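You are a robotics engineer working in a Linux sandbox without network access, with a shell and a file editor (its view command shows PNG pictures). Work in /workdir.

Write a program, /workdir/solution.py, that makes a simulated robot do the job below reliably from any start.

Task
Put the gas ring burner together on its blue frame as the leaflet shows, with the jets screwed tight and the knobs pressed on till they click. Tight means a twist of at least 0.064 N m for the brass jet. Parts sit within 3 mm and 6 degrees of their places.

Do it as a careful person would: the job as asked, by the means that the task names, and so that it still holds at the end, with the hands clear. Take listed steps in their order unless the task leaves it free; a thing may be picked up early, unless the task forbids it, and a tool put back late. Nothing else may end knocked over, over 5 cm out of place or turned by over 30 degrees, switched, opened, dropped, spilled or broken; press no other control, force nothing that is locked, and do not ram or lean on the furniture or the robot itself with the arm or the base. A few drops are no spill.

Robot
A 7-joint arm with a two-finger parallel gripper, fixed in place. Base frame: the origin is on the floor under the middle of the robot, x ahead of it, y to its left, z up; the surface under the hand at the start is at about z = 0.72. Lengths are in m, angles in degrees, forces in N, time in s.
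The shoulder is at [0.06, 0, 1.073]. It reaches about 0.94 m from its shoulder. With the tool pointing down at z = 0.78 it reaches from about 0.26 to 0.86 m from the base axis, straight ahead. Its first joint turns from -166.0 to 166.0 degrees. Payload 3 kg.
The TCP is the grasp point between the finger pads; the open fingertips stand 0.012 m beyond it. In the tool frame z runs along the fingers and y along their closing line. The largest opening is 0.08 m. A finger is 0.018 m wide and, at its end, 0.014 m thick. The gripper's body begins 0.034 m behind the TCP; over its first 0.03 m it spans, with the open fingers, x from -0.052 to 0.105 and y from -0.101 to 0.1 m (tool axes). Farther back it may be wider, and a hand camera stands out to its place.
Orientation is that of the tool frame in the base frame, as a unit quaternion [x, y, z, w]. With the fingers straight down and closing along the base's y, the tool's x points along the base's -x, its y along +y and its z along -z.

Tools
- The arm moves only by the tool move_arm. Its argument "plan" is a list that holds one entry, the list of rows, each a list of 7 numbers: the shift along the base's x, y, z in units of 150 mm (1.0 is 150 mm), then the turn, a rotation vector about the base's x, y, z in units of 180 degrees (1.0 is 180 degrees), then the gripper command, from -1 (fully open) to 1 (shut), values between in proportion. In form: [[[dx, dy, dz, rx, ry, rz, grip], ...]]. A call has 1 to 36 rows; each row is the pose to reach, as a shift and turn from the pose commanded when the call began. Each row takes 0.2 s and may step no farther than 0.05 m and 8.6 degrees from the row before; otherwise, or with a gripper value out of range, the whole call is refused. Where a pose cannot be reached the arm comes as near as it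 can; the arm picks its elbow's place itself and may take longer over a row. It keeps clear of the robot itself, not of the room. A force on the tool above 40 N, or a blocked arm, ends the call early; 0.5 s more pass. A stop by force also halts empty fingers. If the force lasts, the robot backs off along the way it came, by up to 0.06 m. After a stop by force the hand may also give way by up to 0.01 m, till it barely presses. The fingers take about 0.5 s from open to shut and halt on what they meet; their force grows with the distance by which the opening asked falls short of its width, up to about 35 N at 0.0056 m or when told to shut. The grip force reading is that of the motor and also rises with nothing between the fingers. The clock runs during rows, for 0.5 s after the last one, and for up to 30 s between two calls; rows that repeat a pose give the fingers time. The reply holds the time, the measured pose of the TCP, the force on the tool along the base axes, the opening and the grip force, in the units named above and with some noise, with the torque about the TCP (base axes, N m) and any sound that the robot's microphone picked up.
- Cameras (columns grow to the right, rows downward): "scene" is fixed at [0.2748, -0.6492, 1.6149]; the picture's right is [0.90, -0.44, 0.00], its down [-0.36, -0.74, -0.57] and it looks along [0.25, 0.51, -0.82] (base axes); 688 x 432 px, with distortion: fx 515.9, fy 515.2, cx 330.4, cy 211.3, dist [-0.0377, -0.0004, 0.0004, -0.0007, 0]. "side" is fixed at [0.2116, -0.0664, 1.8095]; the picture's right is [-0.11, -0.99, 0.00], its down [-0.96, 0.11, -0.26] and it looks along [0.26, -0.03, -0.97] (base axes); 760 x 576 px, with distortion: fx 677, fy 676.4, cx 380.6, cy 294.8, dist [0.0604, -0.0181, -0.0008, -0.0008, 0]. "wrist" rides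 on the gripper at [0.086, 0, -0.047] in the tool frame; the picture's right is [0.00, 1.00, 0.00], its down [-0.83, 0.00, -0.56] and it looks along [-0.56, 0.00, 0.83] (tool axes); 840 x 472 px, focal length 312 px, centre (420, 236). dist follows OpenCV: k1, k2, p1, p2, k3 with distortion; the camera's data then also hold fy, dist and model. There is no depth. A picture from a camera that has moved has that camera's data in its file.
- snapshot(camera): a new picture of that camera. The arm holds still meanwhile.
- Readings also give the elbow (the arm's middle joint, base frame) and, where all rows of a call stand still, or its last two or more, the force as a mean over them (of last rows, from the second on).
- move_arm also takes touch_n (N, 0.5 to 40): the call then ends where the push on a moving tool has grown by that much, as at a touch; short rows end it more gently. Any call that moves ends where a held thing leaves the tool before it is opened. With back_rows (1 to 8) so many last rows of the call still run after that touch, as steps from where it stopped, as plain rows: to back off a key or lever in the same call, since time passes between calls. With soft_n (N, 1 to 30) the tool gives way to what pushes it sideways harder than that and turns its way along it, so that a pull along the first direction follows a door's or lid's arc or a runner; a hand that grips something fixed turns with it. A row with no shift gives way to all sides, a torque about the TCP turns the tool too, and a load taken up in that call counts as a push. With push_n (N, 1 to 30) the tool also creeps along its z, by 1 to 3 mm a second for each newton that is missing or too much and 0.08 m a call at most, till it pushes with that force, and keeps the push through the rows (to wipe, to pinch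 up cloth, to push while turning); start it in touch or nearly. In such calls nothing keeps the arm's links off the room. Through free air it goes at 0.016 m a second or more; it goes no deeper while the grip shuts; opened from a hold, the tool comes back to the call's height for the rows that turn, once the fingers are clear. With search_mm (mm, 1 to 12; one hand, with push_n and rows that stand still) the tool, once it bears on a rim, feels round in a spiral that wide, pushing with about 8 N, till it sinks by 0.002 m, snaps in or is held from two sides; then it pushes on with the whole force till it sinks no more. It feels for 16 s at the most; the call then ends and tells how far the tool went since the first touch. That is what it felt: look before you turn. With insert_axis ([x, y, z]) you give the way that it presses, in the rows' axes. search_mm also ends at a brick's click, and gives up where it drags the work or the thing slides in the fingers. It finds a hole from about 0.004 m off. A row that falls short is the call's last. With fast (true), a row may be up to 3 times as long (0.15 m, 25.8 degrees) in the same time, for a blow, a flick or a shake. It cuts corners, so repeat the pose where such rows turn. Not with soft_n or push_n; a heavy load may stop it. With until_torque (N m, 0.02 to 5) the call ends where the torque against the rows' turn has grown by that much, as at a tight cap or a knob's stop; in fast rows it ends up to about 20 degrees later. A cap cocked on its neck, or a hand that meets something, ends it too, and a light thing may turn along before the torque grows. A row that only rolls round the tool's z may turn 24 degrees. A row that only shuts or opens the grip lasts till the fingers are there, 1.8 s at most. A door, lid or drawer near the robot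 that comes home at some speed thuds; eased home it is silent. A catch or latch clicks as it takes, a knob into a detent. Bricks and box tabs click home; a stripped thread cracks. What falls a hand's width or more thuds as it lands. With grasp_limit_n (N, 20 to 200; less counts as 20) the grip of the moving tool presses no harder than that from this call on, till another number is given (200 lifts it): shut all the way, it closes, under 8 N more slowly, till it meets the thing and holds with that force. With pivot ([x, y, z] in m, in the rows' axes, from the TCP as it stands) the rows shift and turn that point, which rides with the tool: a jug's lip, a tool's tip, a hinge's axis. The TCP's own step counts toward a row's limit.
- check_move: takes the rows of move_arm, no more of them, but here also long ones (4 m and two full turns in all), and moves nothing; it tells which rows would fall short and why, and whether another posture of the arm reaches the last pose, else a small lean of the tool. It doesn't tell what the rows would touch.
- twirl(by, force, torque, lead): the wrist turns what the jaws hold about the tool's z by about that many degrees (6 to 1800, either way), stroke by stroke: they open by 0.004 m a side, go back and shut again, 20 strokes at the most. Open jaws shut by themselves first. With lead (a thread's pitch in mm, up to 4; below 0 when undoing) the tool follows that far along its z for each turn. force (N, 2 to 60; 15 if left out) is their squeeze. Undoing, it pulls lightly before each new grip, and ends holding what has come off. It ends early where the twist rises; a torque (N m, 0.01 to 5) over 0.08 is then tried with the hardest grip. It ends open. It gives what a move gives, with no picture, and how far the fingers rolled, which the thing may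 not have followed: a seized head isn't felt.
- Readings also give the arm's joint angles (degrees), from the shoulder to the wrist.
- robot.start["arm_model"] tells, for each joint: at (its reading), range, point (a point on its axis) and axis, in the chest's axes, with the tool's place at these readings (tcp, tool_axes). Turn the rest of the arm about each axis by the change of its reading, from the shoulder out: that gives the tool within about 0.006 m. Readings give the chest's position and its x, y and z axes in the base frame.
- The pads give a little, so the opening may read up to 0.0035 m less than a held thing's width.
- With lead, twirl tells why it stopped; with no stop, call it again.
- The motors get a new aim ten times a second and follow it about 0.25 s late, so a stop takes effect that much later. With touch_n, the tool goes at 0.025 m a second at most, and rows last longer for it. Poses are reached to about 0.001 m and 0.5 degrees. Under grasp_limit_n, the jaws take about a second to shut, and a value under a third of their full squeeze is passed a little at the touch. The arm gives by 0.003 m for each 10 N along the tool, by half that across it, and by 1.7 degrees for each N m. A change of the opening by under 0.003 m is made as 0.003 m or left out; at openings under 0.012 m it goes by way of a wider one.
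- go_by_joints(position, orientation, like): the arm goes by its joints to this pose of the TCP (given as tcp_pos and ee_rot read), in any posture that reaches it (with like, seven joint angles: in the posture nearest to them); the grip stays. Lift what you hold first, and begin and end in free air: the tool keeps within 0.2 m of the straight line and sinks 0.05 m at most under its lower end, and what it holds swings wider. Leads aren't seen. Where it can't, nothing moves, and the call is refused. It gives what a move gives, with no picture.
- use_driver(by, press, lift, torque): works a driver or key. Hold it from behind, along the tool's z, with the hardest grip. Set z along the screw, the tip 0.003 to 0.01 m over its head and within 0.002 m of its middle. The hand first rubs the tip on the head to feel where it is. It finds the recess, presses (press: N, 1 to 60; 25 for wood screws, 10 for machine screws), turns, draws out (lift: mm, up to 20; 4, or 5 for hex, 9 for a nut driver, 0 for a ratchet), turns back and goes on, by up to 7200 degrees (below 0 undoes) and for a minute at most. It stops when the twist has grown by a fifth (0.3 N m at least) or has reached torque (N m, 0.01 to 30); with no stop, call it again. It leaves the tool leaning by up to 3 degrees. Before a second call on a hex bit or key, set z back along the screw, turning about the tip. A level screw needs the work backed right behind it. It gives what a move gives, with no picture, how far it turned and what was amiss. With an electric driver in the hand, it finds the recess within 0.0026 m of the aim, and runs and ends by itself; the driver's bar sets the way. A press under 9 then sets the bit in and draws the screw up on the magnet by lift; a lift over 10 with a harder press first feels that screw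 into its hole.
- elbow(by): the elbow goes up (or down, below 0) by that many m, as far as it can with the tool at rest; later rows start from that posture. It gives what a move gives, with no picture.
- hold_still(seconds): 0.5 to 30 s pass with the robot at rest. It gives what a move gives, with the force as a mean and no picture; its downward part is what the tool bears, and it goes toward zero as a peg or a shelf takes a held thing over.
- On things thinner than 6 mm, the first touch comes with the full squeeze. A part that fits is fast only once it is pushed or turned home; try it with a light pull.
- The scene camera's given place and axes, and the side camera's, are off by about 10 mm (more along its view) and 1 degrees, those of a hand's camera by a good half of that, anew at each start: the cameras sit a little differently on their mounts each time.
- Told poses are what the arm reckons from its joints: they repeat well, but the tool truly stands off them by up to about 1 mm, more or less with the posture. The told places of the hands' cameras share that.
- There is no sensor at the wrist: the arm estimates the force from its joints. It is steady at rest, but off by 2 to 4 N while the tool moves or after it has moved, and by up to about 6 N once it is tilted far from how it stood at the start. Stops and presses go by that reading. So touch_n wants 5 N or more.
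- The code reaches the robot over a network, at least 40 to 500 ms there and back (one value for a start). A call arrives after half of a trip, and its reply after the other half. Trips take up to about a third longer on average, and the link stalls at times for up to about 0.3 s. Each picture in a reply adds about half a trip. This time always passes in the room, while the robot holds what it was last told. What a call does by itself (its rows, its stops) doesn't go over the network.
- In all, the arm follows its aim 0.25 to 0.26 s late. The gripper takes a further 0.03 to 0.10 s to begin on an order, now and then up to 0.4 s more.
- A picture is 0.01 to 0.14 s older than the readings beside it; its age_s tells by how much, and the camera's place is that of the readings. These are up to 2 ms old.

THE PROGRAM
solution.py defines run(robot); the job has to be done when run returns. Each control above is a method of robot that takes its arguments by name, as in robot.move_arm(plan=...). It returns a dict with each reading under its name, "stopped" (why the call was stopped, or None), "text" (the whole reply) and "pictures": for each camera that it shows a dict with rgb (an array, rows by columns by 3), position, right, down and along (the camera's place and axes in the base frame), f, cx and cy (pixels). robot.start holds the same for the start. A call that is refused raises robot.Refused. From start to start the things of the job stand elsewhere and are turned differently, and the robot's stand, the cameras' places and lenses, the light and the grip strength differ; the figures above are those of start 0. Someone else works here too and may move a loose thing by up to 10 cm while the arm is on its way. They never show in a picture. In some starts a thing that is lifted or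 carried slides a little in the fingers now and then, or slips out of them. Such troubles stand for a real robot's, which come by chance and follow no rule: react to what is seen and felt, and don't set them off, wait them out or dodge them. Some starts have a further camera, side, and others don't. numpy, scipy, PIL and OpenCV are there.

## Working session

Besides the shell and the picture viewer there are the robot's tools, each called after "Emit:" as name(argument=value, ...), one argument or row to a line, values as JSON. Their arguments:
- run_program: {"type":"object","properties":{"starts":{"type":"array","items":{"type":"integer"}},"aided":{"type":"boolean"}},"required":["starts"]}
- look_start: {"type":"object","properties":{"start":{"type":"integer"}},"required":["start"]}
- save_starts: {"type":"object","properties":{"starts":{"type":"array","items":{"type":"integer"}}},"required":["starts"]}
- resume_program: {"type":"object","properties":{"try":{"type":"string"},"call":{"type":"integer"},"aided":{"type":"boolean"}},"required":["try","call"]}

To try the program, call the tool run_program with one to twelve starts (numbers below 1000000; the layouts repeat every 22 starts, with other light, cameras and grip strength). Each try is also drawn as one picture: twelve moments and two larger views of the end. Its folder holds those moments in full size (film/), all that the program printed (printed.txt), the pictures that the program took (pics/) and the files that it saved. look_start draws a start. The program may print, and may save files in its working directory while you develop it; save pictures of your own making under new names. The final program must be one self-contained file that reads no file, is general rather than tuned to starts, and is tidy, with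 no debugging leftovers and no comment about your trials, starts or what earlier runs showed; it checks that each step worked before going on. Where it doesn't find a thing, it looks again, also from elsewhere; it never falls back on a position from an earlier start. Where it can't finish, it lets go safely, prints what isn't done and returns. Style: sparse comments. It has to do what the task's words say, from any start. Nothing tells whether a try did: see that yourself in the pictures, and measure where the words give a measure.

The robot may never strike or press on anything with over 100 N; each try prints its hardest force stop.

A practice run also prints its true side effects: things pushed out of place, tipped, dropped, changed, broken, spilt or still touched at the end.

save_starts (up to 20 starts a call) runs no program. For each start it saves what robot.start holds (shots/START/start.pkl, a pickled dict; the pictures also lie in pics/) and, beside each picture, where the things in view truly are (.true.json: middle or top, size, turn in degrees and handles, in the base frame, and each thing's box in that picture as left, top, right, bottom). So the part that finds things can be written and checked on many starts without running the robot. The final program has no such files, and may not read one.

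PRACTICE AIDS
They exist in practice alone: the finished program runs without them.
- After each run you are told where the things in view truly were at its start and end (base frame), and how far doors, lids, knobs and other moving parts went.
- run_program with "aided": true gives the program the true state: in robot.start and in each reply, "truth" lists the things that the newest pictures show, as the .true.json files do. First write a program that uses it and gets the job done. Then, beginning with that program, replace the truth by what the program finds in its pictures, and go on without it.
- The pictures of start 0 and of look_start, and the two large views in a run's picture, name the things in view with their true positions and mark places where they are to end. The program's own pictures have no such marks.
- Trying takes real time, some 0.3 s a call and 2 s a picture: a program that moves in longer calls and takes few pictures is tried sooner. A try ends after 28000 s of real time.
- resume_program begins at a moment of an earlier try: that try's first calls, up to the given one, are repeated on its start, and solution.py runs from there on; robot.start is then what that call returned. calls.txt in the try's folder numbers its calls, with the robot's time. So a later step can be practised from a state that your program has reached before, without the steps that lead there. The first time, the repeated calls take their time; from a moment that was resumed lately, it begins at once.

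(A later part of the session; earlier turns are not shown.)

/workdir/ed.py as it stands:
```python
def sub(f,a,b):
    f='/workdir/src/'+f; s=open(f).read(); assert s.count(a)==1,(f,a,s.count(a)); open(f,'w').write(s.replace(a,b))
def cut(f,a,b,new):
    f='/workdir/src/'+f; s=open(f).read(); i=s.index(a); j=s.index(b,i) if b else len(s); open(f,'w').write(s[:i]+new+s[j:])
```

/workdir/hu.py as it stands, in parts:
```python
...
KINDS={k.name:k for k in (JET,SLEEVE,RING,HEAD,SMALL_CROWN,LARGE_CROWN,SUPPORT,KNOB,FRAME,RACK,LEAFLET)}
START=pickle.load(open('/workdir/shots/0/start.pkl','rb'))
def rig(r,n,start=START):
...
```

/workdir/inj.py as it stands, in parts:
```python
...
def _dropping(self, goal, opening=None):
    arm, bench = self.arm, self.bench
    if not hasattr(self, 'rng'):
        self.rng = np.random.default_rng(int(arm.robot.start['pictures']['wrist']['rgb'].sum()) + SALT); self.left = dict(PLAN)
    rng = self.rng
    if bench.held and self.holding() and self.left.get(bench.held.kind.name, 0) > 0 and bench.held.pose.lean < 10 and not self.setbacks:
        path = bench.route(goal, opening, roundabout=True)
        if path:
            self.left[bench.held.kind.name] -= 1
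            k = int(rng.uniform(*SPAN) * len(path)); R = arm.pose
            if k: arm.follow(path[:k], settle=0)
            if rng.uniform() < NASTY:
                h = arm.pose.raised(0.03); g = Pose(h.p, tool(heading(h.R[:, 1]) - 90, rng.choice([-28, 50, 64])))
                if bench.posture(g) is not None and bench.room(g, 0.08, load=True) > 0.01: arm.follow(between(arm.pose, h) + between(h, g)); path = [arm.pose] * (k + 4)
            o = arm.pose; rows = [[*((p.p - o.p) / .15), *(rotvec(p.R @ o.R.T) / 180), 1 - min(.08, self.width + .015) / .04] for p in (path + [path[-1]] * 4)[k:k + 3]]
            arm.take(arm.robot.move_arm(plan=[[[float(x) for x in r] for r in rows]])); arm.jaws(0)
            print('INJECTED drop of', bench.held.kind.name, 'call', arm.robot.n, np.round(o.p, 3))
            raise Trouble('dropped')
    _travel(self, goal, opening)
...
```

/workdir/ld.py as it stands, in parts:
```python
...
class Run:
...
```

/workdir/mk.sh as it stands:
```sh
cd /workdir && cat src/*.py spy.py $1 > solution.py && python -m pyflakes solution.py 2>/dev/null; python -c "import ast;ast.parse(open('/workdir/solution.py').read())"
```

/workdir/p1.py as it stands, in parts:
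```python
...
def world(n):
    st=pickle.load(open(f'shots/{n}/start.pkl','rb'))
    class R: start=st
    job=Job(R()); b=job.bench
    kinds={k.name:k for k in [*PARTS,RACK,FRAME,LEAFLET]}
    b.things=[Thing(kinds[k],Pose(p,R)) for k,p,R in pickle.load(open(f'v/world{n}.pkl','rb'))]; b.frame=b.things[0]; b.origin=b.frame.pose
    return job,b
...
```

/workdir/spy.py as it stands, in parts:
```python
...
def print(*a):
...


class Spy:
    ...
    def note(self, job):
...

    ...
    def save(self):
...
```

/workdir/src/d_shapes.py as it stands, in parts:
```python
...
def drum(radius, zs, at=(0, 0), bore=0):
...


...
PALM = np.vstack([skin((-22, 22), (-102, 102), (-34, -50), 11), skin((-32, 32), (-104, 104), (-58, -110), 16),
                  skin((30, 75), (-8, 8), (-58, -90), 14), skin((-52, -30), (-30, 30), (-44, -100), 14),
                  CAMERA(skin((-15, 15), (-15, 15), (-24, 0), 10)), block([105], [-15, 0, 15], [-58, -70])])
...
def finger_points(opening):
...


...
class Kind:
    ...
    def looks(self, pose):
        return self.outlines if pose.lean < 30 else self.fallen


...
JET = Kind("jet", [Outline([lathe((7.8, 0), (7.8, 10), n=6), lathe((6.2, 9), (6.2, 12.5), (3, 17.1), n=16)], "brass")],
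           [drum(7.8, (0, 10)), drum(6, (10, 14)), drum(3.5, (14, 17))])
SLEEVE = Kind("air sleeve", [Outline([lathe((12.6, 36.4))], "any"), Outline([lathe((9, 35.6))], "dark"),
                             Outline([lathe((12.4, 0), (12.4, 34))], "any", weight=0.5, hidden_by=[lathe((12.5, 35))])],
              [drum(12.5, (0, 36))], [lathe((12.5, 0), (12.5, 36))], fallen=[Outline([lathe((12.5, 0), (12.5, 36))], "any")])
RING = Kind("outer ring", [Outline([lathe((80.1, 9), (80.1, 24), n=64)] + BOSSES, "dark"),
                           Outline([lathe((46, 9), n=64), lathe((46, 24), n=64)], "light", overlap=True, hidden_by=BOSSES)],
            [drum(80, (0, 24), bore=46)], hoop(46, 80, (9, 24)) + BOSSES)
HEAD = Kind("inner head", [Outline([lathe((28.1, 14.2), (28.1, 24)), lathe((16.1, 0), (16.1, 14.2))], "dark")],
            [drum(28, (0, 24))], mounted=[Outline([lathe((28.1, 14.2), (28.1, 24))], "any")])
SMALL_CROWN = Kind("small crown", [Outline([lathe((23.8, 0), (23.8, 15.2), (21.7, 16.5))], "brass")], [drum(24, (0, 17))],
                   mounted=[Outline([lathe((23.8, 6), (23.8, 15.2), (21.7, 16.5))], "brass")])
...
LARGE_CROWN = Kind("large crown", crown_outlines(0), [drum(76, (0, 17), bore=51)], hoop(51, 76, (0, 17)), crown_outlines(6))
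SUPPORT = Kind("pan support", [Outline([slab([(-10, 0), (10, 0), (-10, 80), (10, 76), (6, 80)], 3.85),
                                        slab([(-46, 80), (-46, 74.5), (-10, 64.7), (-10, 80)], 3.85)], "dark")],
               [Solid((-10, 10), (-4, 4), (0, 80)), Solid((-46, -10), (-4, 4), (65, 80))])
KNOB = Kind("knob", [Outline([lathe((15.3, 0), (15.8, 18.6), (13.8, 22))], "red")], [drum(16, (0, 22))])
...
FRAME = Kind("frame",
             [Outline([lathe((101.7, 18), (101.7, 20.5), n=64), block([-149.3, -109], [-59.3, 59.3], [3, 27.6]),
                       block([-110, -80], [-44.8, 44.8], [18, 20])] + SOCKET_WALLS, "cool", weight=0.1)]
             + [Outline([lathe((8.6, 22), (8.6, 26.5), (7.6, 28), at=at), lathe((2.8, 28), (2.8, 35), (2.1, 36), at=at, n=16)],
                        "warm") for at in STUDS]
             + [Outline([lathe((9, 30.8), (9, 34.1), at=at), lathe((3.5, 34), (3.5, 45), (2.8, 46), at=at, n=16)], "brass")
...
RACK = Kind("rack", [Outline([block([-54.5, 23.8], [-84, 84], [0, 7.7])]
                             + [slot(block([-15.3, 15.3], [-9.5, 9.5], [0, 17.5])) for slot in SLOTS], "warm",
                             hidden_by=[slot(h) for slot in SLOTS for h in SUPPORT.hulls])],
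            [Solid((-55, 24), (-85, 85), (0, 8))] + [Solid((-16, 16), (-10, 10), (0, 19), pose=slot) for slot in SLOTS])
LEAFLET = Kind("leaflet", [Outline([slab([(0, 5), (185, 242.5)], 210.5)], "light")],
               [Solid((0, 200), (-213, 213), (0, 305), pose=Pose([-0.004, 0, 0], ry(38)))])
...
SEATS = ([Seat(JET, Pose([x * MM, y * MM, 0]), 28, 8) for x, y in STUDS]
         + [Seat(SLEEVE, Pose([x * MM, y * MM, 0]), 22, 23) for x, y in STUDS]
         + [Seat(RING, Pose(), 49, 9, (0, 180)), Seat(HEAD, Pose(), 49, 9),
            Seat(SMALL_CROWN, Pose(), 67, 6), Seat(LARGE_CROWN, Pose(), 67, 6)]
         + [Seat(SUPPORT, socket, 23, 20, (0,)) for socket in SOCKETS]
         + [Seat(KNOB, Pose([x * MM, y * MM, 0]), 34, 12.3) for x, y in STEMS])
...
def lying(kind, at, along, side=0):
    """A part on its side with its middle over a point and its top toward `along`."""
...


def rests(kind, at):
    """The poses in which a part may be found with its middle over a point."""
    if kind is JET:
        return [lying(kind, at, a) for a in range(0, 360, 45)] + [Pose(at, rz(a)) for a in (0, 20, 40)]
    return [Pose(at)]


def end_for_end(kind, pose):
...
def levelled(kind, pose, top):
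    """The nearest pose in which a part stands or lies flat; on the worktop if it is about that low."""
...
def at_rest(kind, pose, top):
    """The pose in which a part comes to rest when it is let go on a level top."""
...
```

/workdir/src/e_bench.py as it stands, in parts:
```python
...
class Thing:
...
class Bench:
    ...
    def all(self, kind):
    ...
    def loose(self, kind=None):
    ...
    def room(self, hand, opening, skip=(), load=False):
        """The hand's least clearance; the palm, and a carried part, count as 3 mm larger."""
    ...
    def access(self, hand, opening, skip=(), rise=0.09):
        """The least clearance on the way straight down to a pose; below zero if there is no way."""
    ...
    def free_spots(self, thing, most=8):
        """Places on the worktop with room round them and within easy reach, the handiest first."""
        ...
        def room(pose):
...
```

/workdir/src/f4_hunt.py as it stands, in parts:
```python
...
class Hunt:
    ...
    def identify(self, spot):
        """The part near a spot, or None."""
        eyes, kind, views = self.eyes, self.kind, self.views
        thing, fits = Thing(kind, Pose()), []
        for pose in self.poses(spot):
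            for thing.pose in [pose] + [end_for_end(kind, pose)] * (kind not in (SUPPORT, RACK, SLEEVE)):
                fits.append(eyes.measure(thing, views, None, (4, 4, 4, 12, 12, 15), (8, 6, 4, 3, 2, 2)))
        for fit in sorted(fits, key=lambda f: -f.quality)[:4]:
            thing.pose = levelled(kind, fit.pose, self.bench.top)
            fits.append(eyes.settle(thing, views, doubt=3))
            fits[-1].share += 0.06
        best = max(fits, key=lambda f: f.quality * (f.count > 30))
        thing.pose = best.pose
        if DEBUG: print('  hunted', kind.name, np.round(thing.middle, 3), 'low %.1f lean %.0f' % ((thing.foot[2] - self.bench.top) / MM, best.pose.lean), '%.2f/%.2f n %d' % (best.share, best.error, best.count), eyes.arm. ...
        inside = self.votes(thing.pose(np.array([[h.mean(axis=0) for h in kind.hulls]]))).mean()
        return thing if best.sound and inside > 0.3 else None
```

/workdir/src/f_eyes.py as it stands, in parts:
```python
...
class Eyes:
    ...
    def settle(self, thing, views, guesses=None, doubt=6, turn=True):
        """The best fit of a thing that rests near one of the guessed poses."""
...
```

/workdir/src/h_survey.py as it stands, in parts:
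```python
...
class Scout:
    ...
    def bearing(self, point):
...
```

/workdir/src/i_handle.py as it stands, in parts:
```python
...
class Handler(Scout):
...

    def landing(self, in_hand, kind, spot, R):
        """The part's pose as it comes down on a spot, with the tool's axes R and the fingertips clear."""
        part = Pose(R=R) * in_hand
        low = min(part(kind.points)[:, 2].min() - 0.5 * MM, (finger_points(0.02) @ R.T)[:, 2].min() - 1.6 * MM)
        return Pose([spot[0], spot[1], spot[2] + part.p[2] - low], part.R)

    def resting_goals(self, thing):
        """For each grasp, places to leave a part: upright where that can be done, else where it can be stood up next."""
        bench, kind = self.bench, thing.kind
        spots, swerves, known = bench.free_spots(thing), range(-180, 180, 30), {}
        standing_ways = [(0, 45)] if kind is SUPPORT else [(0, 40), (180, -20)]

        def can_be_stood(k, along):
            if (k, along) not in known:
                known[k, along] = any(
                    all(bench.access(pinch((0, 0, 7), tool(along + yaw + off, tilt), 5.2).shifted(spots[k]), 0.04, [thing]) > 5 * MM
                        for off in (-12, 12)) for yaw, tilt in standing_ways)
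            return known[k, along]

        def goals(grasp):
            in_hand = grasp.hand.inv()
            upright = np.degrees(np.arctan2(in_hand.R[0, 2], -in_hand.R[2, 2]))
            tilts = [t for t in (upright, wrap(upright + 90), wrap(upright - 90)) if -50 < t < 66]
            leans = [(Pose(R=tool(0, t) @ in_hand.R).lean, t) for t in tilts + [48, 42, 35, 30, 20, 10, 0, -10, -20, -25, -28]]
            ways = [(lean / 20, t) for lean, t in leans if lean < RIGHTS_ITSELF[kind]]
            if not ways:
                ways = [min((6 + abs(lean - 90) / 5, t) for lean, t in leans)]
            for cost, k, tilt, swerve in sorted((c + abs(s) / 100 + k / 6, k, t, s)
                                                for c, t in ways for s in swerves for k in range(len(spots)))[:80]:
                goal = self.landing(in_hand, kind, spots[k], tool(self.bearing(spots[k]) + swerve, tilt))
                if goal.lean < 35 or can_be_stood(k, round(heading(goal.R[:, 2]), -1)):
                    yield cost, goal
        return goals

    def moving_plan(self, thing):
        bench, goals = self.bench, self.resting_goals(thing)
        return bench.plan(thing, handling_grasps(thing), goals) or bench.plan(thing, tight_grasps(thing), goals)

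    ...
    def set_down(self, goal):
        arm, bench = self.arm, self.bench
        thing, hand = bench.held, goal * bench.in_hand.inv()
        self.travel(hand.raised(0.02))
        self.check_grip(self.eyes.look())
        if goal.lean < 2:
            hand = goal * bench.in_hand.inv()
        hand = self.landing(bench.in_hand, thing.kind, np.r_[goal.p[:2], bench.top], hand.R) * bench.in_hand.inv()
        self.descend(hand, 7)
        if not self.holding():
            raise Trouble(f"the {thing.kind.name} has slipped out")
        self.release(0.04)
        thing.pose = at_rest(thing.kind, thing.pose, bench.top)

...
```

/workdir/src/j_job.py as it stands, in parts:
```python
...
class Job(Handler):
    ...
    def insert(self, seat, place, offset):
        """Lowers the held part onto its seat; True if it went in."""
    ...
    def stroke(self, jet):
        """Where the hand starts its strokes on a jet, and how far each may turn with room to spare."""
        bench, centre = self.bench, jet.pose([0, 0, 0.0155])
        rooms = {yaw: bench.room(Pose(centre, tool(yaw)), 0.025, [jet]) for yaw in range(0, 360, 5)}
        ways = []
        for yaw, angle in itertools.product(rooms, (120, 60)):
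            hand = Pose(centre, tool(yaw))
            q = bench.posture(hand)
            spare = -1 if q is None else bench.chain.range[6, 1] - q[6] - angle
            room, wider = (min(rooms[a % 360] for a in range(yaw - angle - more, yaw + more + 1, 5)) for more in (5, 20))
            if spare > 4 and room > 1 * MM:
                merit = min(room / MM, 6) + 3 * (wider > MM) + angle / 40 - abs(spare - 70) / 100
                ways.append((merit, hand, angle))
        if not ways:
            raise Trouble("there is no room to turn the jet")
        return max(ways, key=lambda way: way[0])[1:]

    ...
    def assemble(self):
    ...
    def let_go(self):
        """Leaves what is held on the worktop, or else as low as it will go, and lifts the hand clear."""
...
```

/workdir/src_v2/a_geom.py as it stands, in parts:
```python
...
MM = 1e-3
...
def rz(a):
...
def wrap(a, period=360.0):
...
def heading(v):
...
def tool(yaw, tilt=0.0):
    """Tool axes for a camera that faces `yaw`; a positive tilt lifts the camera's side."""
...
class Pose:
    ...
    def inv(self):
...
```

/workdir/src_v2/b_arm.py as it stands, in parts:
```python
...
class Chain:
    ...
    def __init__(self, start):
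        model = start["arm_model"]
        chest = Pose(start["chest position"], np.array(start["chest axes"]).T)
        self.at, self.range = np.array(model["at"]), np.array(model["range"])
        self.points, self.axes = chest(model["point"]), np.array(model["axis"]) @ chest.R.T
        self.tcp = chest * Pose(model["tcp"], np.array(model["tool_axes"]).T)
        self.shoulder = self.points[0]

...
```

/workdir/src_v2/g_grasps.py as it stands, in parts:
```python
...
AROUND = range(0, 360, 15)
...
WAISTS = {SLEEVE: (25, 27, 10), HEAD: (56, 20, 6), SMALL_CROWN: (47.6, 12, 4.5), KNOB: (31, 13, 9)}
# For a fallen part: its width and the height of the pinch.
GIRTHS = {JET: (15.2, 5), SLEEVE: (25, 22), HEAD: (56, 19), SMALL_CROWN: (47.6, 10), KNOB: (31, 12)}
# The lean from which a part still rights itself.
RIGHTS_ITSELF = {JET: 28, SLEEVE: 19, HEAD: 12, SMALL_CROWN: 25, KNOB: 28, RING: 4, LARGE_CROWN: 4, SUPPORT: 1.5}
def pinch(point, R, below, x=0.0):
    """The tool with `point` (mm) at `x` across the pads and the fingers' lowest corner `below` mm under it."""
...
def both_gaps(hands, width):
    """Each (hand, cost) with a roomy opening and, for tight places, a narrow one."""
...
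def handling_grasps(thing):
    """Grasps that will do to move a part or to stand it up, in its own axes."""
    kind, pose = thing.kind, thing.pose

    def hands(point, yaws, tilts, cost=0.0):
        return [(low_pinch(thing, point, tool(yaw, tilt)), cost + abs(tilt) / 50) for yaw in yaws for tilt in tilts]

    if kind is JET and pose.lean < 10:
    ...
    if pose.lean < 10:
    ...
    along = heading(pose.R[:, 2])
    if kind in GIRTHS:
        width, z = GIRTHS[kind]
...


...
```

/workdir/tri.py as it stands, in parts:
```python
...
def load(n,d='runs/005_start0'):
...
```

```bash
cd /workdir && grep -v '^   tw' runs/013_start15/log.txt | sed -n '3,200p' | cut -c1-190 | grep -n -A12 -E "INJECTED|Trying again: (row|the arm)" | cut -c1-190 | head -110
```

```text
30:INJECTED drop of jet call 41 [ 0.583 -0.11   0.85 ]
31-Trying again: dropped
32-  hint jet [ 0.587 -0.107  0.724] 3.0
33-  hunted jet [ 0.586 -0.106  0.729] low 0.0 lean 0 1.06/0.28 n 96 pic 53 TRUE [-0.2 -0.8 -1.2] tilt 0/0
34-[104 s, call 53] jet
35-  inspect jet [-0.3  0.6  0. ] share 1.00 n 46 err 0.18 pic 55 TRUE [ 0.   0.8 -1.2] tilt 0/0
36-MOVED #56 brass jet [[0.585, -0.106, 0.728]] -> [0.559, -0.151, 0.728] 0
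37-  close [-0.1 -0.   0. ] 0.00 0 sight 7.5 pic 57 TRUE [-11.4  51.4  -1.2] tilt 0/0
38-  inspect jet [0. 0. 0.] share 0.00 n 0 err inf pic 59 TRUE [-11.4  51.5  -1.2] tilt 0/0
39-  again 0.00
40-Trying again: the jet is not where it was
41-  hint jet [ 0.56  -0.152  0.724] 3.0
42-  hunted jet [ 0.559 -0.151  0.729] low 0.0 lean 0 1.06/0.34 n 99 pic 73 TRUE [-0.3 -0.1 -1.2] tilt 0/0
--
97:INJECTED drop of air sleeve call 278 [ 0.541 -0.231  0.88 ]
98-Trying again: dropped
99-  hint air sleeve [ 0.536 -0.116  0.727] 2.9
100-  hunted air sleeve [ 0.543 -0.115  0.733] low 0.0 lean 90 0.94/0.44 n 230 pic 290 TRUE [-0.8 -0.5 -0.1] tilt 90/90
101-[888 s, call 290] air sleeve
102-  inspect air sleeve [-0.   0.1  0. ] share 0.93 n 175 err 0.41 pic 292 TRUE [-0.2  0.4 -0.6] tilt 0/0
103-  close [-0.  -0.2  0. ] 0.88 227 sight 8.0 pic 294 TRUE [-0.1  0.6 -0.6] tilt 0/0
104-  shut 25.0 of 25.0 tilt 0 roll 0 grip 39.1 off [-0.4  0.5  0.8]
105-  held [-0.4 -0.1  0.1] 0.95/0.52 [ 0.1 -0.5  0.1] 0.97/0.41 [ 0.3 -0.5  0.1] 0.97/0.41 pic 299 TRUE [-0.7  0.6 -0.3] tilt 1/0
106-  frame [-0.09  0.02 -0.03] 0.96/0.46 720 [-0.09  0.02 -0.03] 0.95/0.46 718 
107-  down -0.2 True [-0.7  0.4  1.3]
108-  frame [-0.25 -0.11 -0.02] 0.98/0.45 689 [-0.25 -0.11 -0.02] 0.98/0.45 690 
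109-  placed air sleeve [-0.5 -0.5  0.3] 1.00 202 pic 304 TRUE [-0.6  0.6 -0.6] tilt 0/0
--
114:INJECTED drop of air sleeve call 314 [ 0.787 -0.238  0.821]
115-Trying again: dropped
116-  hint air sleeve [ 0.758 -0.17   0.739] 2.9
117-  hunted air sleeve [ 0.758 -0.17   0.739] low 0.0 lean 0 0.99/0.40 n 365 pic 326 TRUE [72.6 14.9 69.4] tilt 1/0
118-[949 s, call 326] air sleeve
119-  inspect air sleeve [ 0.1 -0.1  0. ] share 0.87 n 160 err 0.45 pic 328 TRUE [  6.4 -73.7  69.4] tilt 1/0
120-  close [ 0.3 -0.2  0. ] 0.87 216 sight 7.6 pic 330 TRUE [ 24.8 -69.4  69.4] tilt 1/0
121-  shut 24.2 of 25.0 tilt 10 roll 0 grip 38.9 off [ 0.   0.  -0.4]
122-  held [ 0.1 -0.1 -0. ] 0.89/0.49 [ 0.5 -0.3 -0.1] 0.91/0.45 [-1.5  0.5  3.9] 0.76/0.49 pic 335 TRUE [-0.9  0.2 -0.1] tilt 180/0
123-  frame [0.39 0.22 0.03] 0.87/0.58 750 [0.39 0.23 0.03] 0.87/0.58 748 
124-  down -0.3 True [-0.2  0.1 -0.9]
125-  frame [-0.1  -0.01 -0.  ] 0.90/0.50 731 [-0.1  -0.01 -0.  ] 0.90/0.50 734 
126-  placed air sleeve [-0.2 -0.6  0.5] 0.98 189 pic 340 TRUE [-0.6 -0.8 -0.6] tilt 180/0
--
137:Trying again: the arm was stopped: stopped in row 5: the held thing left the tool; the commanded pose is now the measured one
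138-  hint air sleeve [ 0.536 -0.071  0.727] 3.0
139-  hunted air sleeve [ 0.533 -0.074  0.733] low 0.0 lean 90 0.77/0.42 n 186 pic 374 TRUE [-0.1 -0.4 -0.1] tilt 90/90
140-[1030 s, call 374] air sleeve
141-  inspect air sleeve [-0.5  0.8  0. ] share 0.81 n 98 err 0.52 pic 377 TRUE [ 0.6  0.5 -0.1] tilt 90/90
142-  close [-0.3 -1.3  0. ] 0.87 143 sight 7.5 pic 379 TRUE [-0.6 -0.  -0.1] tilt 90/90
143-  shut 23.8 of 25.0 tilt 45 roll 0 grip 39.0 off [-0.1 -0.2  0.4]
144-  held [ 0.2 -0.2 -0.1] 0.29/0.51 [-0.3 -0.4 -1.4] 0.46/0.32 [-0.7 -0.4 -1.3] 0.46/0.26 pic 386 TRUE [ 1.3  0.2 -0.4] tilt 163/17
145-  inspect air sleeve [-2.7 -5.3  0. ] share 0.94 n 179 err 0.40 pic 391 TRUE [5.9 9.7 3.4] tilt 163/0
146-  close [ 0.1 -0.3  0. ] 0.74 190 sight 7.9 pic 393 TRUE [ 5.6 10.   3.4] tilt 163/0
147-  shut 24.6 of 25.0 tilt 0 roll 0 grip 38.8 off [0.5 0.1 0.1]
148-  held [-0.1  0.   0.3] 0.98/0.44 [-0.2  0.1  0.4] 0.98/0.42 [-1.4  0.2  3.3] 0.79/0.52 pic 398 TRUE [ 0.1 -0.3 -1. ] tilt 180/0
149-  frame [-0.15 -0.07 -0.04] 0.80/0.42 352 [-0.15 -0.08 -0.04] 0.79/0.41 351 
--
159:INJECTED drop of outer ring call 420 [0.543 0.18  0.82 ]
160-Trying again: dropped
161-  hint outer ring [0.446 0.22  0.727] 3.0
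162-  bosses 48.0 -0.55 next -0.02 n 22
163-  bosses 30.0 -0.55 next -0.04 n 20
164-  bosses 116.0 -0.57 next -0.04 n 23
165-  bosses 174.0 -0.26 next -0.23 n 40
166-  hunted outer ring [0.514 0.229 0.733] low 0.0 lean 0 0.99/0.36 n 1022 pic 432 TRUE [-0.6 -1.  -0.6] tilt 0/0 yaw 0
167-[1136 s, call 432] outer ring
168-  bosses 0.0 -0.68 next -0.01 n 37
169-  ring 0.92 pic 439 TRUE [-0.4 -0.9 -0.6] tilt 0/0 yaw 0
170-  inspect outer ring [ 0.3 -0.1  0. ] share 0.83 n 351 err 0.35 pic 441 TRUE [-1.1  0.3 -0.6] tilt 0/0 yaw 0
171-  close [-0. -0.  0.] 0.79 254 sight 6.1 pic 443 TRUE [-1.1  0.3 -0.6] tilt 0/0 yaw 0
--
182:Trying again: row 1 steps farther than a row can; nothing moved
183-  hint inner head [0.644 0.304 0.727] 3.0
184-  hunted inner head [0.657 0.307 0.733] low 0.0 lean 180 1.06/0.27 n 314 pic 473 TRUE [-0.5 -0.3 -0.6] tilt 180/180
185-[1205 s, call 473] inner head
186-  inspect inner head [-0.   0.5  0. ] share 1.00 n 163 err 0.36 pic 475 TRUE [-0.7  0.1 -0.6] tilt 180/180
187-  close [ 0.1 -0.2  0. ] 0.87 202 sight 8.8 pic 477 TRUE [-0.6  0.4 -0.6] tilt 180/180
188-  shut 55.4 of 56.0 tilt -20 roll -0 grip 39.4 off [-0.3  0.6  0.2]
189-  held [-0.3 -0.1 -0.2] 0.71/0.25 [-0.2 -0.7  0.1] 0.74/0.32 [-0.2 -0.7  0.1] 0.75/0.33 pic 482 TRUE [-0.2  0.3 -0. ] tilt 112/112
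190-  inspect inner head [-5.6 -0.7  0. ] share 0.07 n 10 err 0.63 pic 488 TRUE [ 32.2   2.4 -16.7] tilt 180/90
191-  again 0.07
192-Trying again: the inner head is not where it was
193-  hint inner head [0.368 0.25  0.727] 3.0
194-  hunted inner head [0.381 0.255 0.733] low 0.0 lean 180 1.06/0.30 n 314 pic 503 TRUE [-0.1 -0.9 -0.6] tilt 180/180
```

```bash
cd /workdir && grep -A1 -E "^#(459|46[0-3]) " runs/013_start15/texts.txt | cut -c1-60,200-330; python ld.py 013_start15 386 475 482 488 -c 4 -s 0.65
```

```text
#459 move_arm {'plan': 1}
   clock: 1176.5 | tcp_pos: [0.6895, 0.2269, 0.7463] | ee_ro0554 | grip_force: 38.5 | joint angles: [27.7, 49.2, -8.4, 95.9, 10.6, 35.4, -16.1]
#460 move_arm {'plan': 5}
   clock: 1178.1 | tcp_pos: [0.6898, 0.2274, 0.7761] | ee_ro: 0.0554 | grip_force: 38.7 | joint angles: [29.0, 45.7, -9.9, 97.3, 11.3, 37.8, -16.5]
#461 move_arm {'plan': 5}
   clock: 1179.6 | tcp_pos: [0.6853, 0.1964, 0.8508] | ee_roes: [27.8, 35.2, -11.3, 103.0, 9.5, 42.4, -18.1] | stopped in row 5: the held thing left the tool; the commanded pose is now the me
#462 move_arm {'plan': 15}
   clock: 1183.3 | tcp_pos: [0.6364, 0.2499, 0.9239] | ee_ro: 0.08 | grip_force: 0.0 | joint angles: [46.6, 25.7, -25.1, 108.8, 14.4, 48.5, 61.6]
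#463 snapshot {'camera': 'wrist'}
   taken
```

View /workdir/v/m.png

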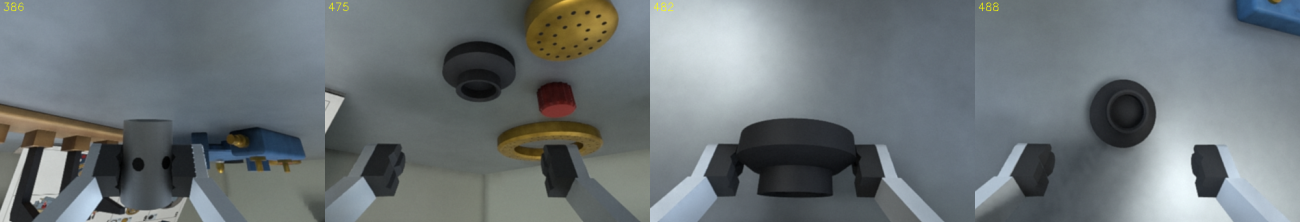

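```bash
cd /workdir && cat > /tmp/e.py <<'EOF'
import sys; sys.path.insert(0,'/workdir')
from ed import *
sub('d_shapes.py','[drum(28, (0, 24))], mounted','[drum(28, (14, 24)), drum(16, (0, 14))], mounted')
sub('d_shapes.py','pose.lean < 30 else','pose.lean < 10 else')
sub('g_grasps.py','''# For a fallen part: its width and the height of the pinch.
GIRTHS = {JET: (15.2, 5), SLEEVE: (25, 22), HEAD: (56, 19), SMALL_CROWN: (47.6, 10), KNOB: (31, 12)}''','''# For a fallen part: widths, and the heights at which it has them.
GIRTHS = {JET: [(15.2, 5)], SLEEVE: [(25, 22)], HEAD: [(56, 19), (32, 4)], SMALL_CROWN: [(47.6, 10)], KNOB: [(31, 12)]}''')
cut('g_grasps.py','''    if kind in GIRTHS:''','''    if kind is JET:
        grasps +=''','''    for width, z in GIRTHS.get(kind, ()):
        yaws = (along, along + 180) if pose.lean < 170 else AROUND
        grasps += both_gaps(hands((0, 0, z), yaws, (55, 50, 45, 40, 35, 20, 10, 0, -10, -20, -25, -30, -35)), width)
''')
cut('i_handle.py','''            tilts = [t for t in''','''            for cost, k, tilt''','''            ways = []
            for tilt in [upright, wrap(upright + 90), wrap(upright - 90), *range(-40, 64, 4)]:
                goal = self.landing(in_hand, kind, np.zeros(3), tool(0, tilt))
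                if -45 < tilt < 66 and (goal * grasp.hand)(PALM)[:, 2].min() > 4.5 * MM:
                    rights = goal.lean < RIGHTS_ITSELF[kind]
                    ways.append((goal.lean / 20 if rights else 6 + abs(goal.lean - 89) / 4, tilt))
            ways = sorted(ways)[:3]
''')
sub('i_handle.py','''for c, t in ways for s in swerves for k in range(len(spots)))[:80]:''','''for c, t in ways for s in swerves for k in range(len(spots)))[:100]:''')
sub('f4_hunt.py','''        for fit in sorted(fits, key=lambda f: -f.quality)[:4]:
            thing.pose = levelled(kind, fit.pose, self.bench.top)
            fits.append(eyes.settle(thing, views, doubt=3))
            fits[-1].share += 0.06
        best = max(fits, key=lambda f: f.quality * (f.count > 30))
        thing.pose = best.pose
''','''        level = []
        for fit in sorted(fits, key=lambda f: -f.quality)[:4]:
            thing.pose = levelled(kind, fit.pose, self.bench.top)
            level.append(eyes.settle(thing, views, doubt=3))
        best = max(fits + level, key=lambda f: (f.quality + 0.06 * (f in level)) * (f.count > 30))
        thing.pose = end_for_end(kind, best.pose) if kind is SLEEVE and best.pose.lean > 100 else best.pose
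''')
EOF
python /tmp/e.py; sed -i 's/if k: arm.follow(path\[:k\], settle=0)/if k and not arm.follow(path[:k], settle=0): raise Trouble("real slip")/' inj.py
cat > fl.py <<'EOF'
"""dry run of the flips: python fl.py"""
from hu import *
r=Run('013_start15'); job=rig(r,473,pickle.load(open('shots/15/start.pkl','rb'))); b=job.bench
for kind in (HEAD,SMALL_CROWN,KNOB,SLEEVE,SUPPORT,JET):
  for at in ([.40,.27],[.5,-.3],[.72,.36]):
    th=b.loose(kind)[0] if b.loose(kind) else None
    if th is None: th=Thing(kind,Pose()); b.things.append(th); tmp=True
    else: tmp=False
    old=th.pose; at=np.r_[at,b.top]
    th.pose=end_for_end(kind,Pose(at)) if kind in (HEAD,SMALL_CROWN,KNOB) else lying(kind,at,at[1]*1000)
    out=[]; t0=time.time()
    for k in range(4):
        p=job.moving_plan(th)
        if not p: out.append('NONE'); break
        g,goal,c=p; h=th.pose*g.hand; h2=goal*g.hand
        out.append('w%.0f %.0f>%.0f lean %.0f'%(g.width/MM,np.degrees(np.arcsin(h.R[2,0])),np.degrees(np.arcsin(h2.R[2,0])),goal.lean))
        th.pose=at_rest(kind,goal,b.top)
        if th.pose.lean<10: break
    print(kind.name,at[:2],out,'%.0f s'%(time.time()-t0)); th.pose=old
    if tmp: b.things.remove(th)
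EOF
OMP_NUM_THREADS=1 python fl.py
```

```text
inner head [0.4  0.27] ['w56 -25>60 lean 95', 'w56 -25>56 lean 9'] 6 s
inner head [ 0.5 -0.3] ['w56 -25>60 lean 95', 'w56 0>0 lean 90', 'w56 0>0 lean 90', 'w56 0>0 lean 90'] 7 s
inner head [0.72 0.36] ['w56 -25>60 lean 95', 'w56 -25>56 lean 9'] 6 s
small crown [0.4  0.27] ['w48 -25>60 lean 95', 'w48 -20>52 lean 18'] 3 s
small crown [ 0.5 -0.3] ['w48 -25>60 lean 95', 'w48 -20>52 lean 18'] 3 s
small crown [0.72 0.36] ['w48 -25>60 lean 95', 'w48 55>-24 lean 11'] 3 s
knob [0.4  0.27] ['w31 -25>52 lean 103', 'w31 -20>48 lean 22'] 3 s
knob [ 0.5 -0.3] ['w31 -25>52 lean 103', 'w31 -20>48 lean 22'] 3 s
knob [0.72 0.36] ['w31 -25>52 lean 103', 'w31 -20>48 lean 22'] 2 s
air sleeve [0.4  0.27] ['w25 -25>56 lean 9'] 0 s
air sleeve [ 0.5 -0.3] ['w25 45>-32 lean 13'] 0 s
air sleeve [0.72 0.36] ['w25 0>0 lean 90', 'w25 45>-32 lean 13'] 1 s
pan support [0.4  0.27] ['w20 15>16 lean 89', 'w20 45>44 lean 89', 'w20 45>44 lean 89', 'w20 45>44 lean 89'] 2 s
pan support [ 0.5 -0.3] ['w20 45>44 lean 89', 'w20 45>44 lean 89', 'w20 45>44 lean 89', 'w20 45>44 lean 89'] 2 s
pan support [0.72 0.36] ['w20 0>0 lean 90', 'w20 45>44 lean 89', 'w20 45>44 lean 89', 'w20 45>44 lean 89'] 2 s
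jet [0.4  0.27] ['w15 -25>48 lean 17'] 0 s
jet [ 0.5 -0.3] ['w15 45>-20 lean 25'] 0 s
jet [0.72 0.36] ['w15 0>0 lean 90', 'w15 45>-20 lean 25'] 1 s
```

```bash
cd /workdir && cat > /tmp/e.py <<'EOF'
import sys; sys.path.insert(0,'/workdir')
from ed import *
cut('i_handle.py','''    def landing''','''    def moving_plan''','''    def resting_goals(self, thing):
        """For each grasp, places to leave a part: upright where that can be done, else where it can be stood up next."""
        bench, kind = self.bench, thing.kind
        spots, known, righting = bench.free_spots(thing), {}, {}

        def can_be_stood(pose):
            side, key = pose.R[2, 1] > 0, tuple(np.round(np.r_[pose.p / 0.02, 4 * pose.R.ravel()]) + 0.0)
            if side not in righting:
                righting[side] = [g for g in handling_grasps(Thing(kind, pose))[::2] if any(c < 6 for c, _ in leaving_tilts(kind, g))]
            if key not in known:
                known[key] = all(any(bench.access(Pose(pose.p, rz(off) @ pose.R) * g.hand, g.gap, [thing]) > 3 * MM
                                     for g in righting[side]) for off in (-12, 12))
            return known[key]

        def goals(grasp):
            ways = itertools.product(leaving_tilts(kind, grasp), range(-180, 180, 30), range(len(spots)))
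            for cost, k, tilt, swerve in sorted((c + abs(s) / 100 + k / 6, k, t, s) for (c, t), s, k in ways)[:120]:
                goal = landing(kind, grasp.hand.inv(), spots[k], tool(self.bearing(spots[k]) + swerve, tilt))
                if goal.lean < 35 or can_be_stood(at_rest(kind, goal, bench.top)):
                    yield cost, goal
        return goals

''')
sub('i_handle.py','self.landing(bench.in_hand, thing.kind, ','landing(thing.kind, bench.in_hand, ')
open('/workdir/src/g_grasps.py','a').write('''

def landing(kind, in_hand, spot, R):
    """A held part's pose as it comes down on a spot, with the tool's axes R and the fingertips clear."""
    part = Pose(R=R) * in_hand
    low = min(part(kind.points)[:, 2].min() - 0.5 * MM, (finger_points(0.02) @ R.T)[:, 2].min() - 1.6 * MM)
    return Pose([spot[0], spot[1], spot[2] + part.p[2] - low], part.R)


def leaving_tilts(kind, grasp):
    """The best tilts of the tool to let go at, with their cost: under 6 the part ends upright, else on its side."""
    in_hand, ways = grasp.hand.inv(), []
    upright = np.degrees(np.arctan2(in_hand.R[0, 2], -in_hand.R[2, 2]))
    for tilt in [upright, wrap(upright + 90), wrap(upright - 90), *range(-40, 64, 4)]:
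        goal = landing(kind, in_hand, np.zeros(3), tool(0, tilt))
        if -50 < tilt < 66 and (goal * grasp.hand)(PALM)[:, 2].min() > 4.5 * MM:
            ways.append((goal.lean / 20 if goal.lean < RIGHTS_ITSELF[kind] else 6 + abs(goal.lean - 89) / 4, tilt))
    return sorted(ways)[:3]
''')
EOF
python /tmp/e.py; OMP_NUM_THREADS=1 python fl.py
```

```text
inner head [0.4  0.27] ['w56 -25>60 lean 95', 'w56 0>0 lean 90', 'w56 0>0 lean 90', 'w56 0>0 lean 90'] 7 s
inner head [ 0.5 -0.3] ['w56 -25>60 lean 95', 'w56 0>0 lean 90', 'w56 0>0 lean 90', 'w56 0>0 lean 90'] 7 s
inner head [0.72 0.36] ['w56 -25>60 lean 95', 'w56 0>0 lean 90', 'w56 0>0 lean 90', 'w56 0>0 lean 90'] 7 s
small crown [0.4  0.27] ['w48 -25>60 lean 95', 'w48 -20>52 lean 18'] 3 s
small crown [ 0.5 -0.3] ['w48 -25>60 lean 95', 'w48 -20>52 lean 18'] 3 s
small crown [0.72 0.36] ['w48 -25>60 lean 95', 'w48 -20>52 lean 18'] 3 s
knob [0.4  0.27] ['w31 -25>52 lean 103', 'w31 -20>48 lean 22'] 3 s
knob [ 0.5 -0.3] ['w31 -25>52 lean 103', 'w31 -20>48 lean 22'] 3 s
knob [0.72 0.36] ['w31 -25>52 lean 103', 'w31 -20>48 lean 22'] 3 s
air sleeve [0.4  0.27] ['w25 -25>56 lean 9'] 0 s
air sleeve [ 0.5 -0.3] ['w25 45>-32 lean 13'] 0 s
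air sleeve [0.72 0.36] ['w25 0>0 lean 90', 'w25 45>-32 lean 13'] 1 s
pan support [0.4  0.27] ['w20 45>-45 lean 0'] 0 s
pan support [ 0.5 -0.3] ['w20 45>-45 lean 0'] 0 s
pan support [0.72 0.36] ['w20 0>0 lean 90', 'w20 45>-45 lean 0'] 1 s
jet [0.4  0.27] ['w15 -25>48 lean 17'] 0 s
jet [ 0.5 -0.3] ['w15 45>-20 lean 25'] 1 s
jet [0.72 0.36] ['w15 0>0 lean 90', 'w15 45>-20 lean 25'] 1 s
```

```bash
cd /workdir && cat > /tmp/t.py <<'EOF'
import sys; sys.path.insert(0,'/workdir')
from hu import *
r=Run('013_start15'); job=rig(r,473,pickle.load(open('shots/15/start.pkl','rb'))); b=job.bench
th=b.loose(HEAD)[0]; th.pose=end_for_end(HEAD,Pose([.4,.27,b.top]))
g,goal,c=job.moving_plan(th); th.pose=at_rest(HEAD,goal,b.top); print(th.pose.p,heading(th.pose.R[:,2]))
goals=job.resting_goals(th)
for g in handling_grasps(th)[::2]:
    w=leaving_tilts(HEAD,g)
    if w and w[0][0]<6:
        h=th.pose*g.hand; gs=[(c,G) for c,G in goals(g) if c<6]
        print(g.width,'tilt %.0f'%np.degrees(np.arcsin(h.R[2,0])),np.round(w,1).tolist(),'acc %.1f'%(b.access(h,g.gap)/MM),len(gs),sum(b.access(G*g.hand,g.width+3*MM,[th])>0 for c,G in gs),'room %.1f'%(b.room(h,g.gap)/MM))
EOF
python /tmp/t.py
```

```text
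[0.4286 0.2604 0.7487] -144.76514114236343
0.056 tilt -46 [[0.0, 42.0], [0.1, 44.0], [0.1, 40.0]] acc -1000.0 120 120 room -15.9
0.056 tilt -48 [[0.0, 42.0], [0.1, 44.0], [0.1, 40.0]] acc -1000.0 120 120 room -13.3
0.056 tilt -46 [[0.0, 42.0], [0.1, 44.0], [0.1, 40.0]] acc -1000.0 120 120 room -15.9
0.056 tilt 48 [[0.2, -36.0], [0.4, -32.0], [0.6, -28.0]] acc -1000.0 120 43 room 7.0
0.056 tilt 50 [[0.2, -36.0], [0.4, -32.0], [0.6, -28.0]] acc -1000.0 120 43 room 7.0
0.056 tilt 48 [[0.2, -36.0], [0.4, -32.0], [0.6, -28.0]] acc -1000.0 120 43 room 7.0
0.056 tilt 55 [[0.3, -28.0], [0.5, -24.0], [6.2, 55.0]] acc -1000.0 120 56 room 7.0
0.056 tilt 50 [[0.4, -32.0], [0.6, -28.0], [6.2, 48.0]] acc -1000.0 120 44 room 7.0
0.056 tilt -25 [[0.4, 56.0], [6.0, -24.0], [6.2, -25.0]] acc -1000.0 96 85 room 7.0
0.056 tilt -30 [[0.4, 52.0], [0.6, 48.0], [6.2, -28.0]] acc -1000.0 120 119 room 7.0
0.056 tilt -35 [[0.2, 52.0], [0.3, 48.0], [0.5, 44.0]] acc -1000.0 120 119 room 7.0
0.032 tilt 55 [[0.3, -28.0], [0.5, -24.0], [6.2, 55.0]] acc -1000.0 120 51 room -2.0
0.032 tilt 50 [[0.6, -28.0], [6.2, 48.0], [6.2, 50.0]] acc -1000.0 96 43 room -2.4
0.032 tilt -30 [[0.6, 48.0], [6.2, -28.0], [6.2, -30.0]] acc -1000.0 96 85 room -1.9
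0.032 tilt -35 [[0.3, 48.0], [0.5, 44.0], [6.2, -35.0]] acc -1000.0 120 118 room -2.3
```

```bash
cd /workdir && python - <<'EOF'
from ed import *
sub('i_handle.py','for off in (-12, 12))','for off in (0, -8, 8, -16, 16))')
EOF
OMP_NUM_THREADS=1 python fl.py | head -6; cat > /tmp/plan.py <<'EOF'
SALT, SPAN, NASTY = 0, (0.05, 0.6), 0.5
PLAN = {'jet': 0, 'air sleeve': 0, 'outer ring': 0, 'inner head': 1, 'small crown': 2, 'large crown': 1, 'pan support': 3, 'knob': 3}
EOF
cat > res.py <<'EOF'


# dev only: go on from a moment of an earlier try
def run(robot):
    robot = Spy(robot); job = Job(robot); b = job.bench; robot.n = 0
    K = {k.name: k for k in (JET, SLEEVE, RING, HEAD, SMALL_CROWN, LARGE_CROWN, SUPPORT, KNOB, FRAME, RACK, LEAFLET)}
    job.eyes.mount, b.origin = Pose(*STATE['mount']), Pose(*STATE['origin'])
    for name, p, seat, done in STATE['things']:
        t = Thing(K[name], Pose(*p)); t.seat = None if seat is None else SEATS[seat]; t.done = done; b.things.append(t)
    b.frame = b.things[0]; robot.note(job)
    try:
        job.assemble(); print("The burner is assembled.")
    except (Trouble, robot.Refused) as trouble:
        job.let_go(); print('Not finished:', trouble)
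    finally:
        robot.save()
EOF
cat > rs.sh <<'EOF'
# sh rs.sh RUN CALL [extra files]: build a solution that resumes at that call
cd /workdir && python - "$1" "$2" <<'PY'
import sys,json,glob,pickle
d=sorted(glob.glob('runs/'+sys.argv[1]+'*'),key=len)[0]; st=json.load(open(d+'/states.json'))
S=pickle.load(open('shots/%d/start.pkl'%(int(d.split('start')[1].split('_')[0])),'rb')) if 0 else None
if sys.argv[2] not in st: print(list(st))
open('/tmp/state.py','w').write('STATE = %r\n'%st[sys.argv[2]])
PY
sh mk.sh "res.py /tmp/state.py $3 $4"
EOF
grep "^\[" runs/013_start15/log.txt | tr '\n' ';'; sed -n 1,3p runs/013_start15/calls.txt | cut -c1-100; grep -E "^ *4(49|5[0-3])\b" runs/013_start15/calls.txt | cut -c1-80
```

```text
inner head [0.4  0.27] ['w56 -25>60 lean 95', 'w56 -25>56 lean 9'] 7 s
inner head [ 0.5 -0.3] ['w56 -25>60 lean 95', 'w56 55>-24 lean 11'] 7 s
inner head [0.72 0.36] ['w56 -25>60 lean 95', 'w56 -25>56 lean 9'] 6 s
small crown [0.4  0.27] ['w48 -25>60 lean 95', 'w48 -20>52 lean 18'] 3 s
small crown [ 0.5 -0.3] ['w48 -25>60 lean 95', 'w48 -20>52 lean 18'] 3 s
small crown [0.72 0.36] ['w48 -25>60 lean 95', 'w48 -20>52 lean 18'] 3 s
[30 s, call 18] jet;[104 s, call 53] jet;[156 s, call 77] jet;[355 s, call 133] jet;[639 s, call 213] jet;[845 s, call 268] air sleeve;[888 s, call 290] air sleeve;[909 s, call 304] air sleeve;[949 s, call 326] air sleeve;[969 s, call 340] air sleeve;[1030 s, call 374] air sleeve;[1085 s, call 403] outer ring;[1136 s, call 432] outer ring;[1169 s, call 453] inner head;[1205 s, call 473] inner head;[1285 s, call 507] inner head;[1370 s, call 542] inner head;[1455 s, call 577] inner head;[1540 s, call 612] inner head;[1627 s, call 647] inner head;[1711 s, call 681] inner head;1 2.0 s move_arm
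2 2.0 s snapshot
3 5.0 s move_arm
449 1164.7 s move_arm
450 1166.4 s move_arm
451 1167.4 s move_arm
452 1169.1 s move_arm
453 1169.2 s snapshot
```

```bash
cd /workdir && python - <<'EOF'
import pickle
S=pickle.load(open('shots/0/start.pkl','rb'))
s=open('res.py').read()
s=s.replace("    robot = Spy(robot); job","""    class R:
        start = {**robot.start, **{k: v for k, v in robot.hold_still(seconds=0.5).items() if k != 'pictures'}, 'arm_model': ARM}
        def __getattr__(self, n, robot=robot): return getattr(robot, n)
    robot = Spy(R()); job""")
import numpy as np
s=s.replace("def run","ARM = %r\ndef run"%{k:(np.asarray(v).tolist()) for k,v in S['arm_model'].items()})
open('res.py','w').write(s)
EOF
sh rs.sh 013 453 inj.py /tmp/plan.py
```

```text
(no output)
```

Emit:
resume_program(
  try="013_start15",
  call=453,
  aided=true,
)

```text
start 15: the program ran to its end; ended at 3216 s after 972 calls; force stops 0; side effects: none; picture: runs/014_start15/film.png
truly, at the start (base frame, m): air sleeve middle [0.801, -0.293, 0.738], turned 143.0 degrees; air sleeve middle [0.541, -0.231, 0.738], turned 144.0 degrees; air sleeve middle [0.784, -0.222, 0.738], turned 54.0 degrees; outer burner ring middle [0.409, 0.289, 0.732], turned 167.0 degrees; inner burner head middle [0.689, 0.227, 0.732], turned 68.0 degrees; large brass crown middle [0.721, 0.509, 0.728], turned 1.0 degrees; small brass crown middle [0.584, 0.308, 0.728], turned 172.0 degrees; pan support middle [0.652, -0.088, 0.768], turned -13.0 degrees; pan support middle [0.643, -0.131, 0.768], turned -13.0 degrees; pan support middle [0.633, -0.173, 0.768], turned -13.0 degrees; pan support middle [0.623, -0.216, 0.768], turned -13.0 degrees; brass jet middle [0.44, 0.05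, 0.727], turned -128.0 degrees; brass jet middle [0.451, -0.037, 0.727], turned -143.0 degrees; brass jet middle [0.422, -0.153, 0.727], turned -42.0 degrees; red valve knob middle [0.634, 0.381, 0.731], turned -177.0 degrees; red valve knob middle [0.38, 0.504, 0.731], turned -95.0 degrees
truly, at the end (base frame, m): air sleeve middle [0.65, 0.007, 0.76], turned -75.0 degrees; air sleeve middle [0.65, 0.133, 0.76], turned 11.0 degrees; air sleeve middle [0.65, 0.07, 0.76], turned 84.0 degrees; outer burner ring middle [0.65, 0.07, 0.781], turned 90.0 degrees; inner burner head middle [0.65, 0.07, 0.781], turned -40.0 degrees; large brass crown middle [0.649, 0.07, 0.795], turned -40.0 degrees; small brass crown middle [0.65, 0.069, 0.795], turned 141.0 degrees; pan support middle [0.797, -0.093, 0.743], turned -172.0 degrees; pan support middle [0.653, -0.038, 0.73], turned 11.0 degrees; pan support middle [0.708, 0.128, 0.783], turned 45.0 degrees; pan support middle [0.708, 0.012, 0.783], turned -45.0 degrees; brass jet middle [0.65, 0.133, 0.757], turned 7.0 degrees; brass jet middle [0.65, 0.007, 0.757], turned -158.0 degrees; red valve knob middle [0.634, 0.381, 0.731], turned -177.0 degrees; red valve knob middle [0.38, 0.504, 0.731], turned -95.0 degrees; burner frame middle [0.626, 0.07, 0.743], turned -90.0 degrees
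Trying again: real slip
INJECTED drop of small crown call 56 [0.608 0.258 0.851]
Trying again: dropped
INJECTED drop of large crown call 92 [0.663 0.481 0.851]
Trying again: dropped
INJECTED drop of pan support call 129 [ 0.697 -0.031  0.921]
Trying again: dropped
INJECTED drop of pan support call 166 [ 0.668 -0.09   0.886]
Trying again: dropped
Trying again: the pan support cannot be got at
Trying again: the pan support cannot be got at
Trying again: the pan support cannot be got at
Trying again: the pan support cannot be got at
Trying again: the pan support cannot be got at
Trying again: the pan support cannot be got at
Trying again: the pan support cannot be got at
Not finished: the pan support cannot be got at
```

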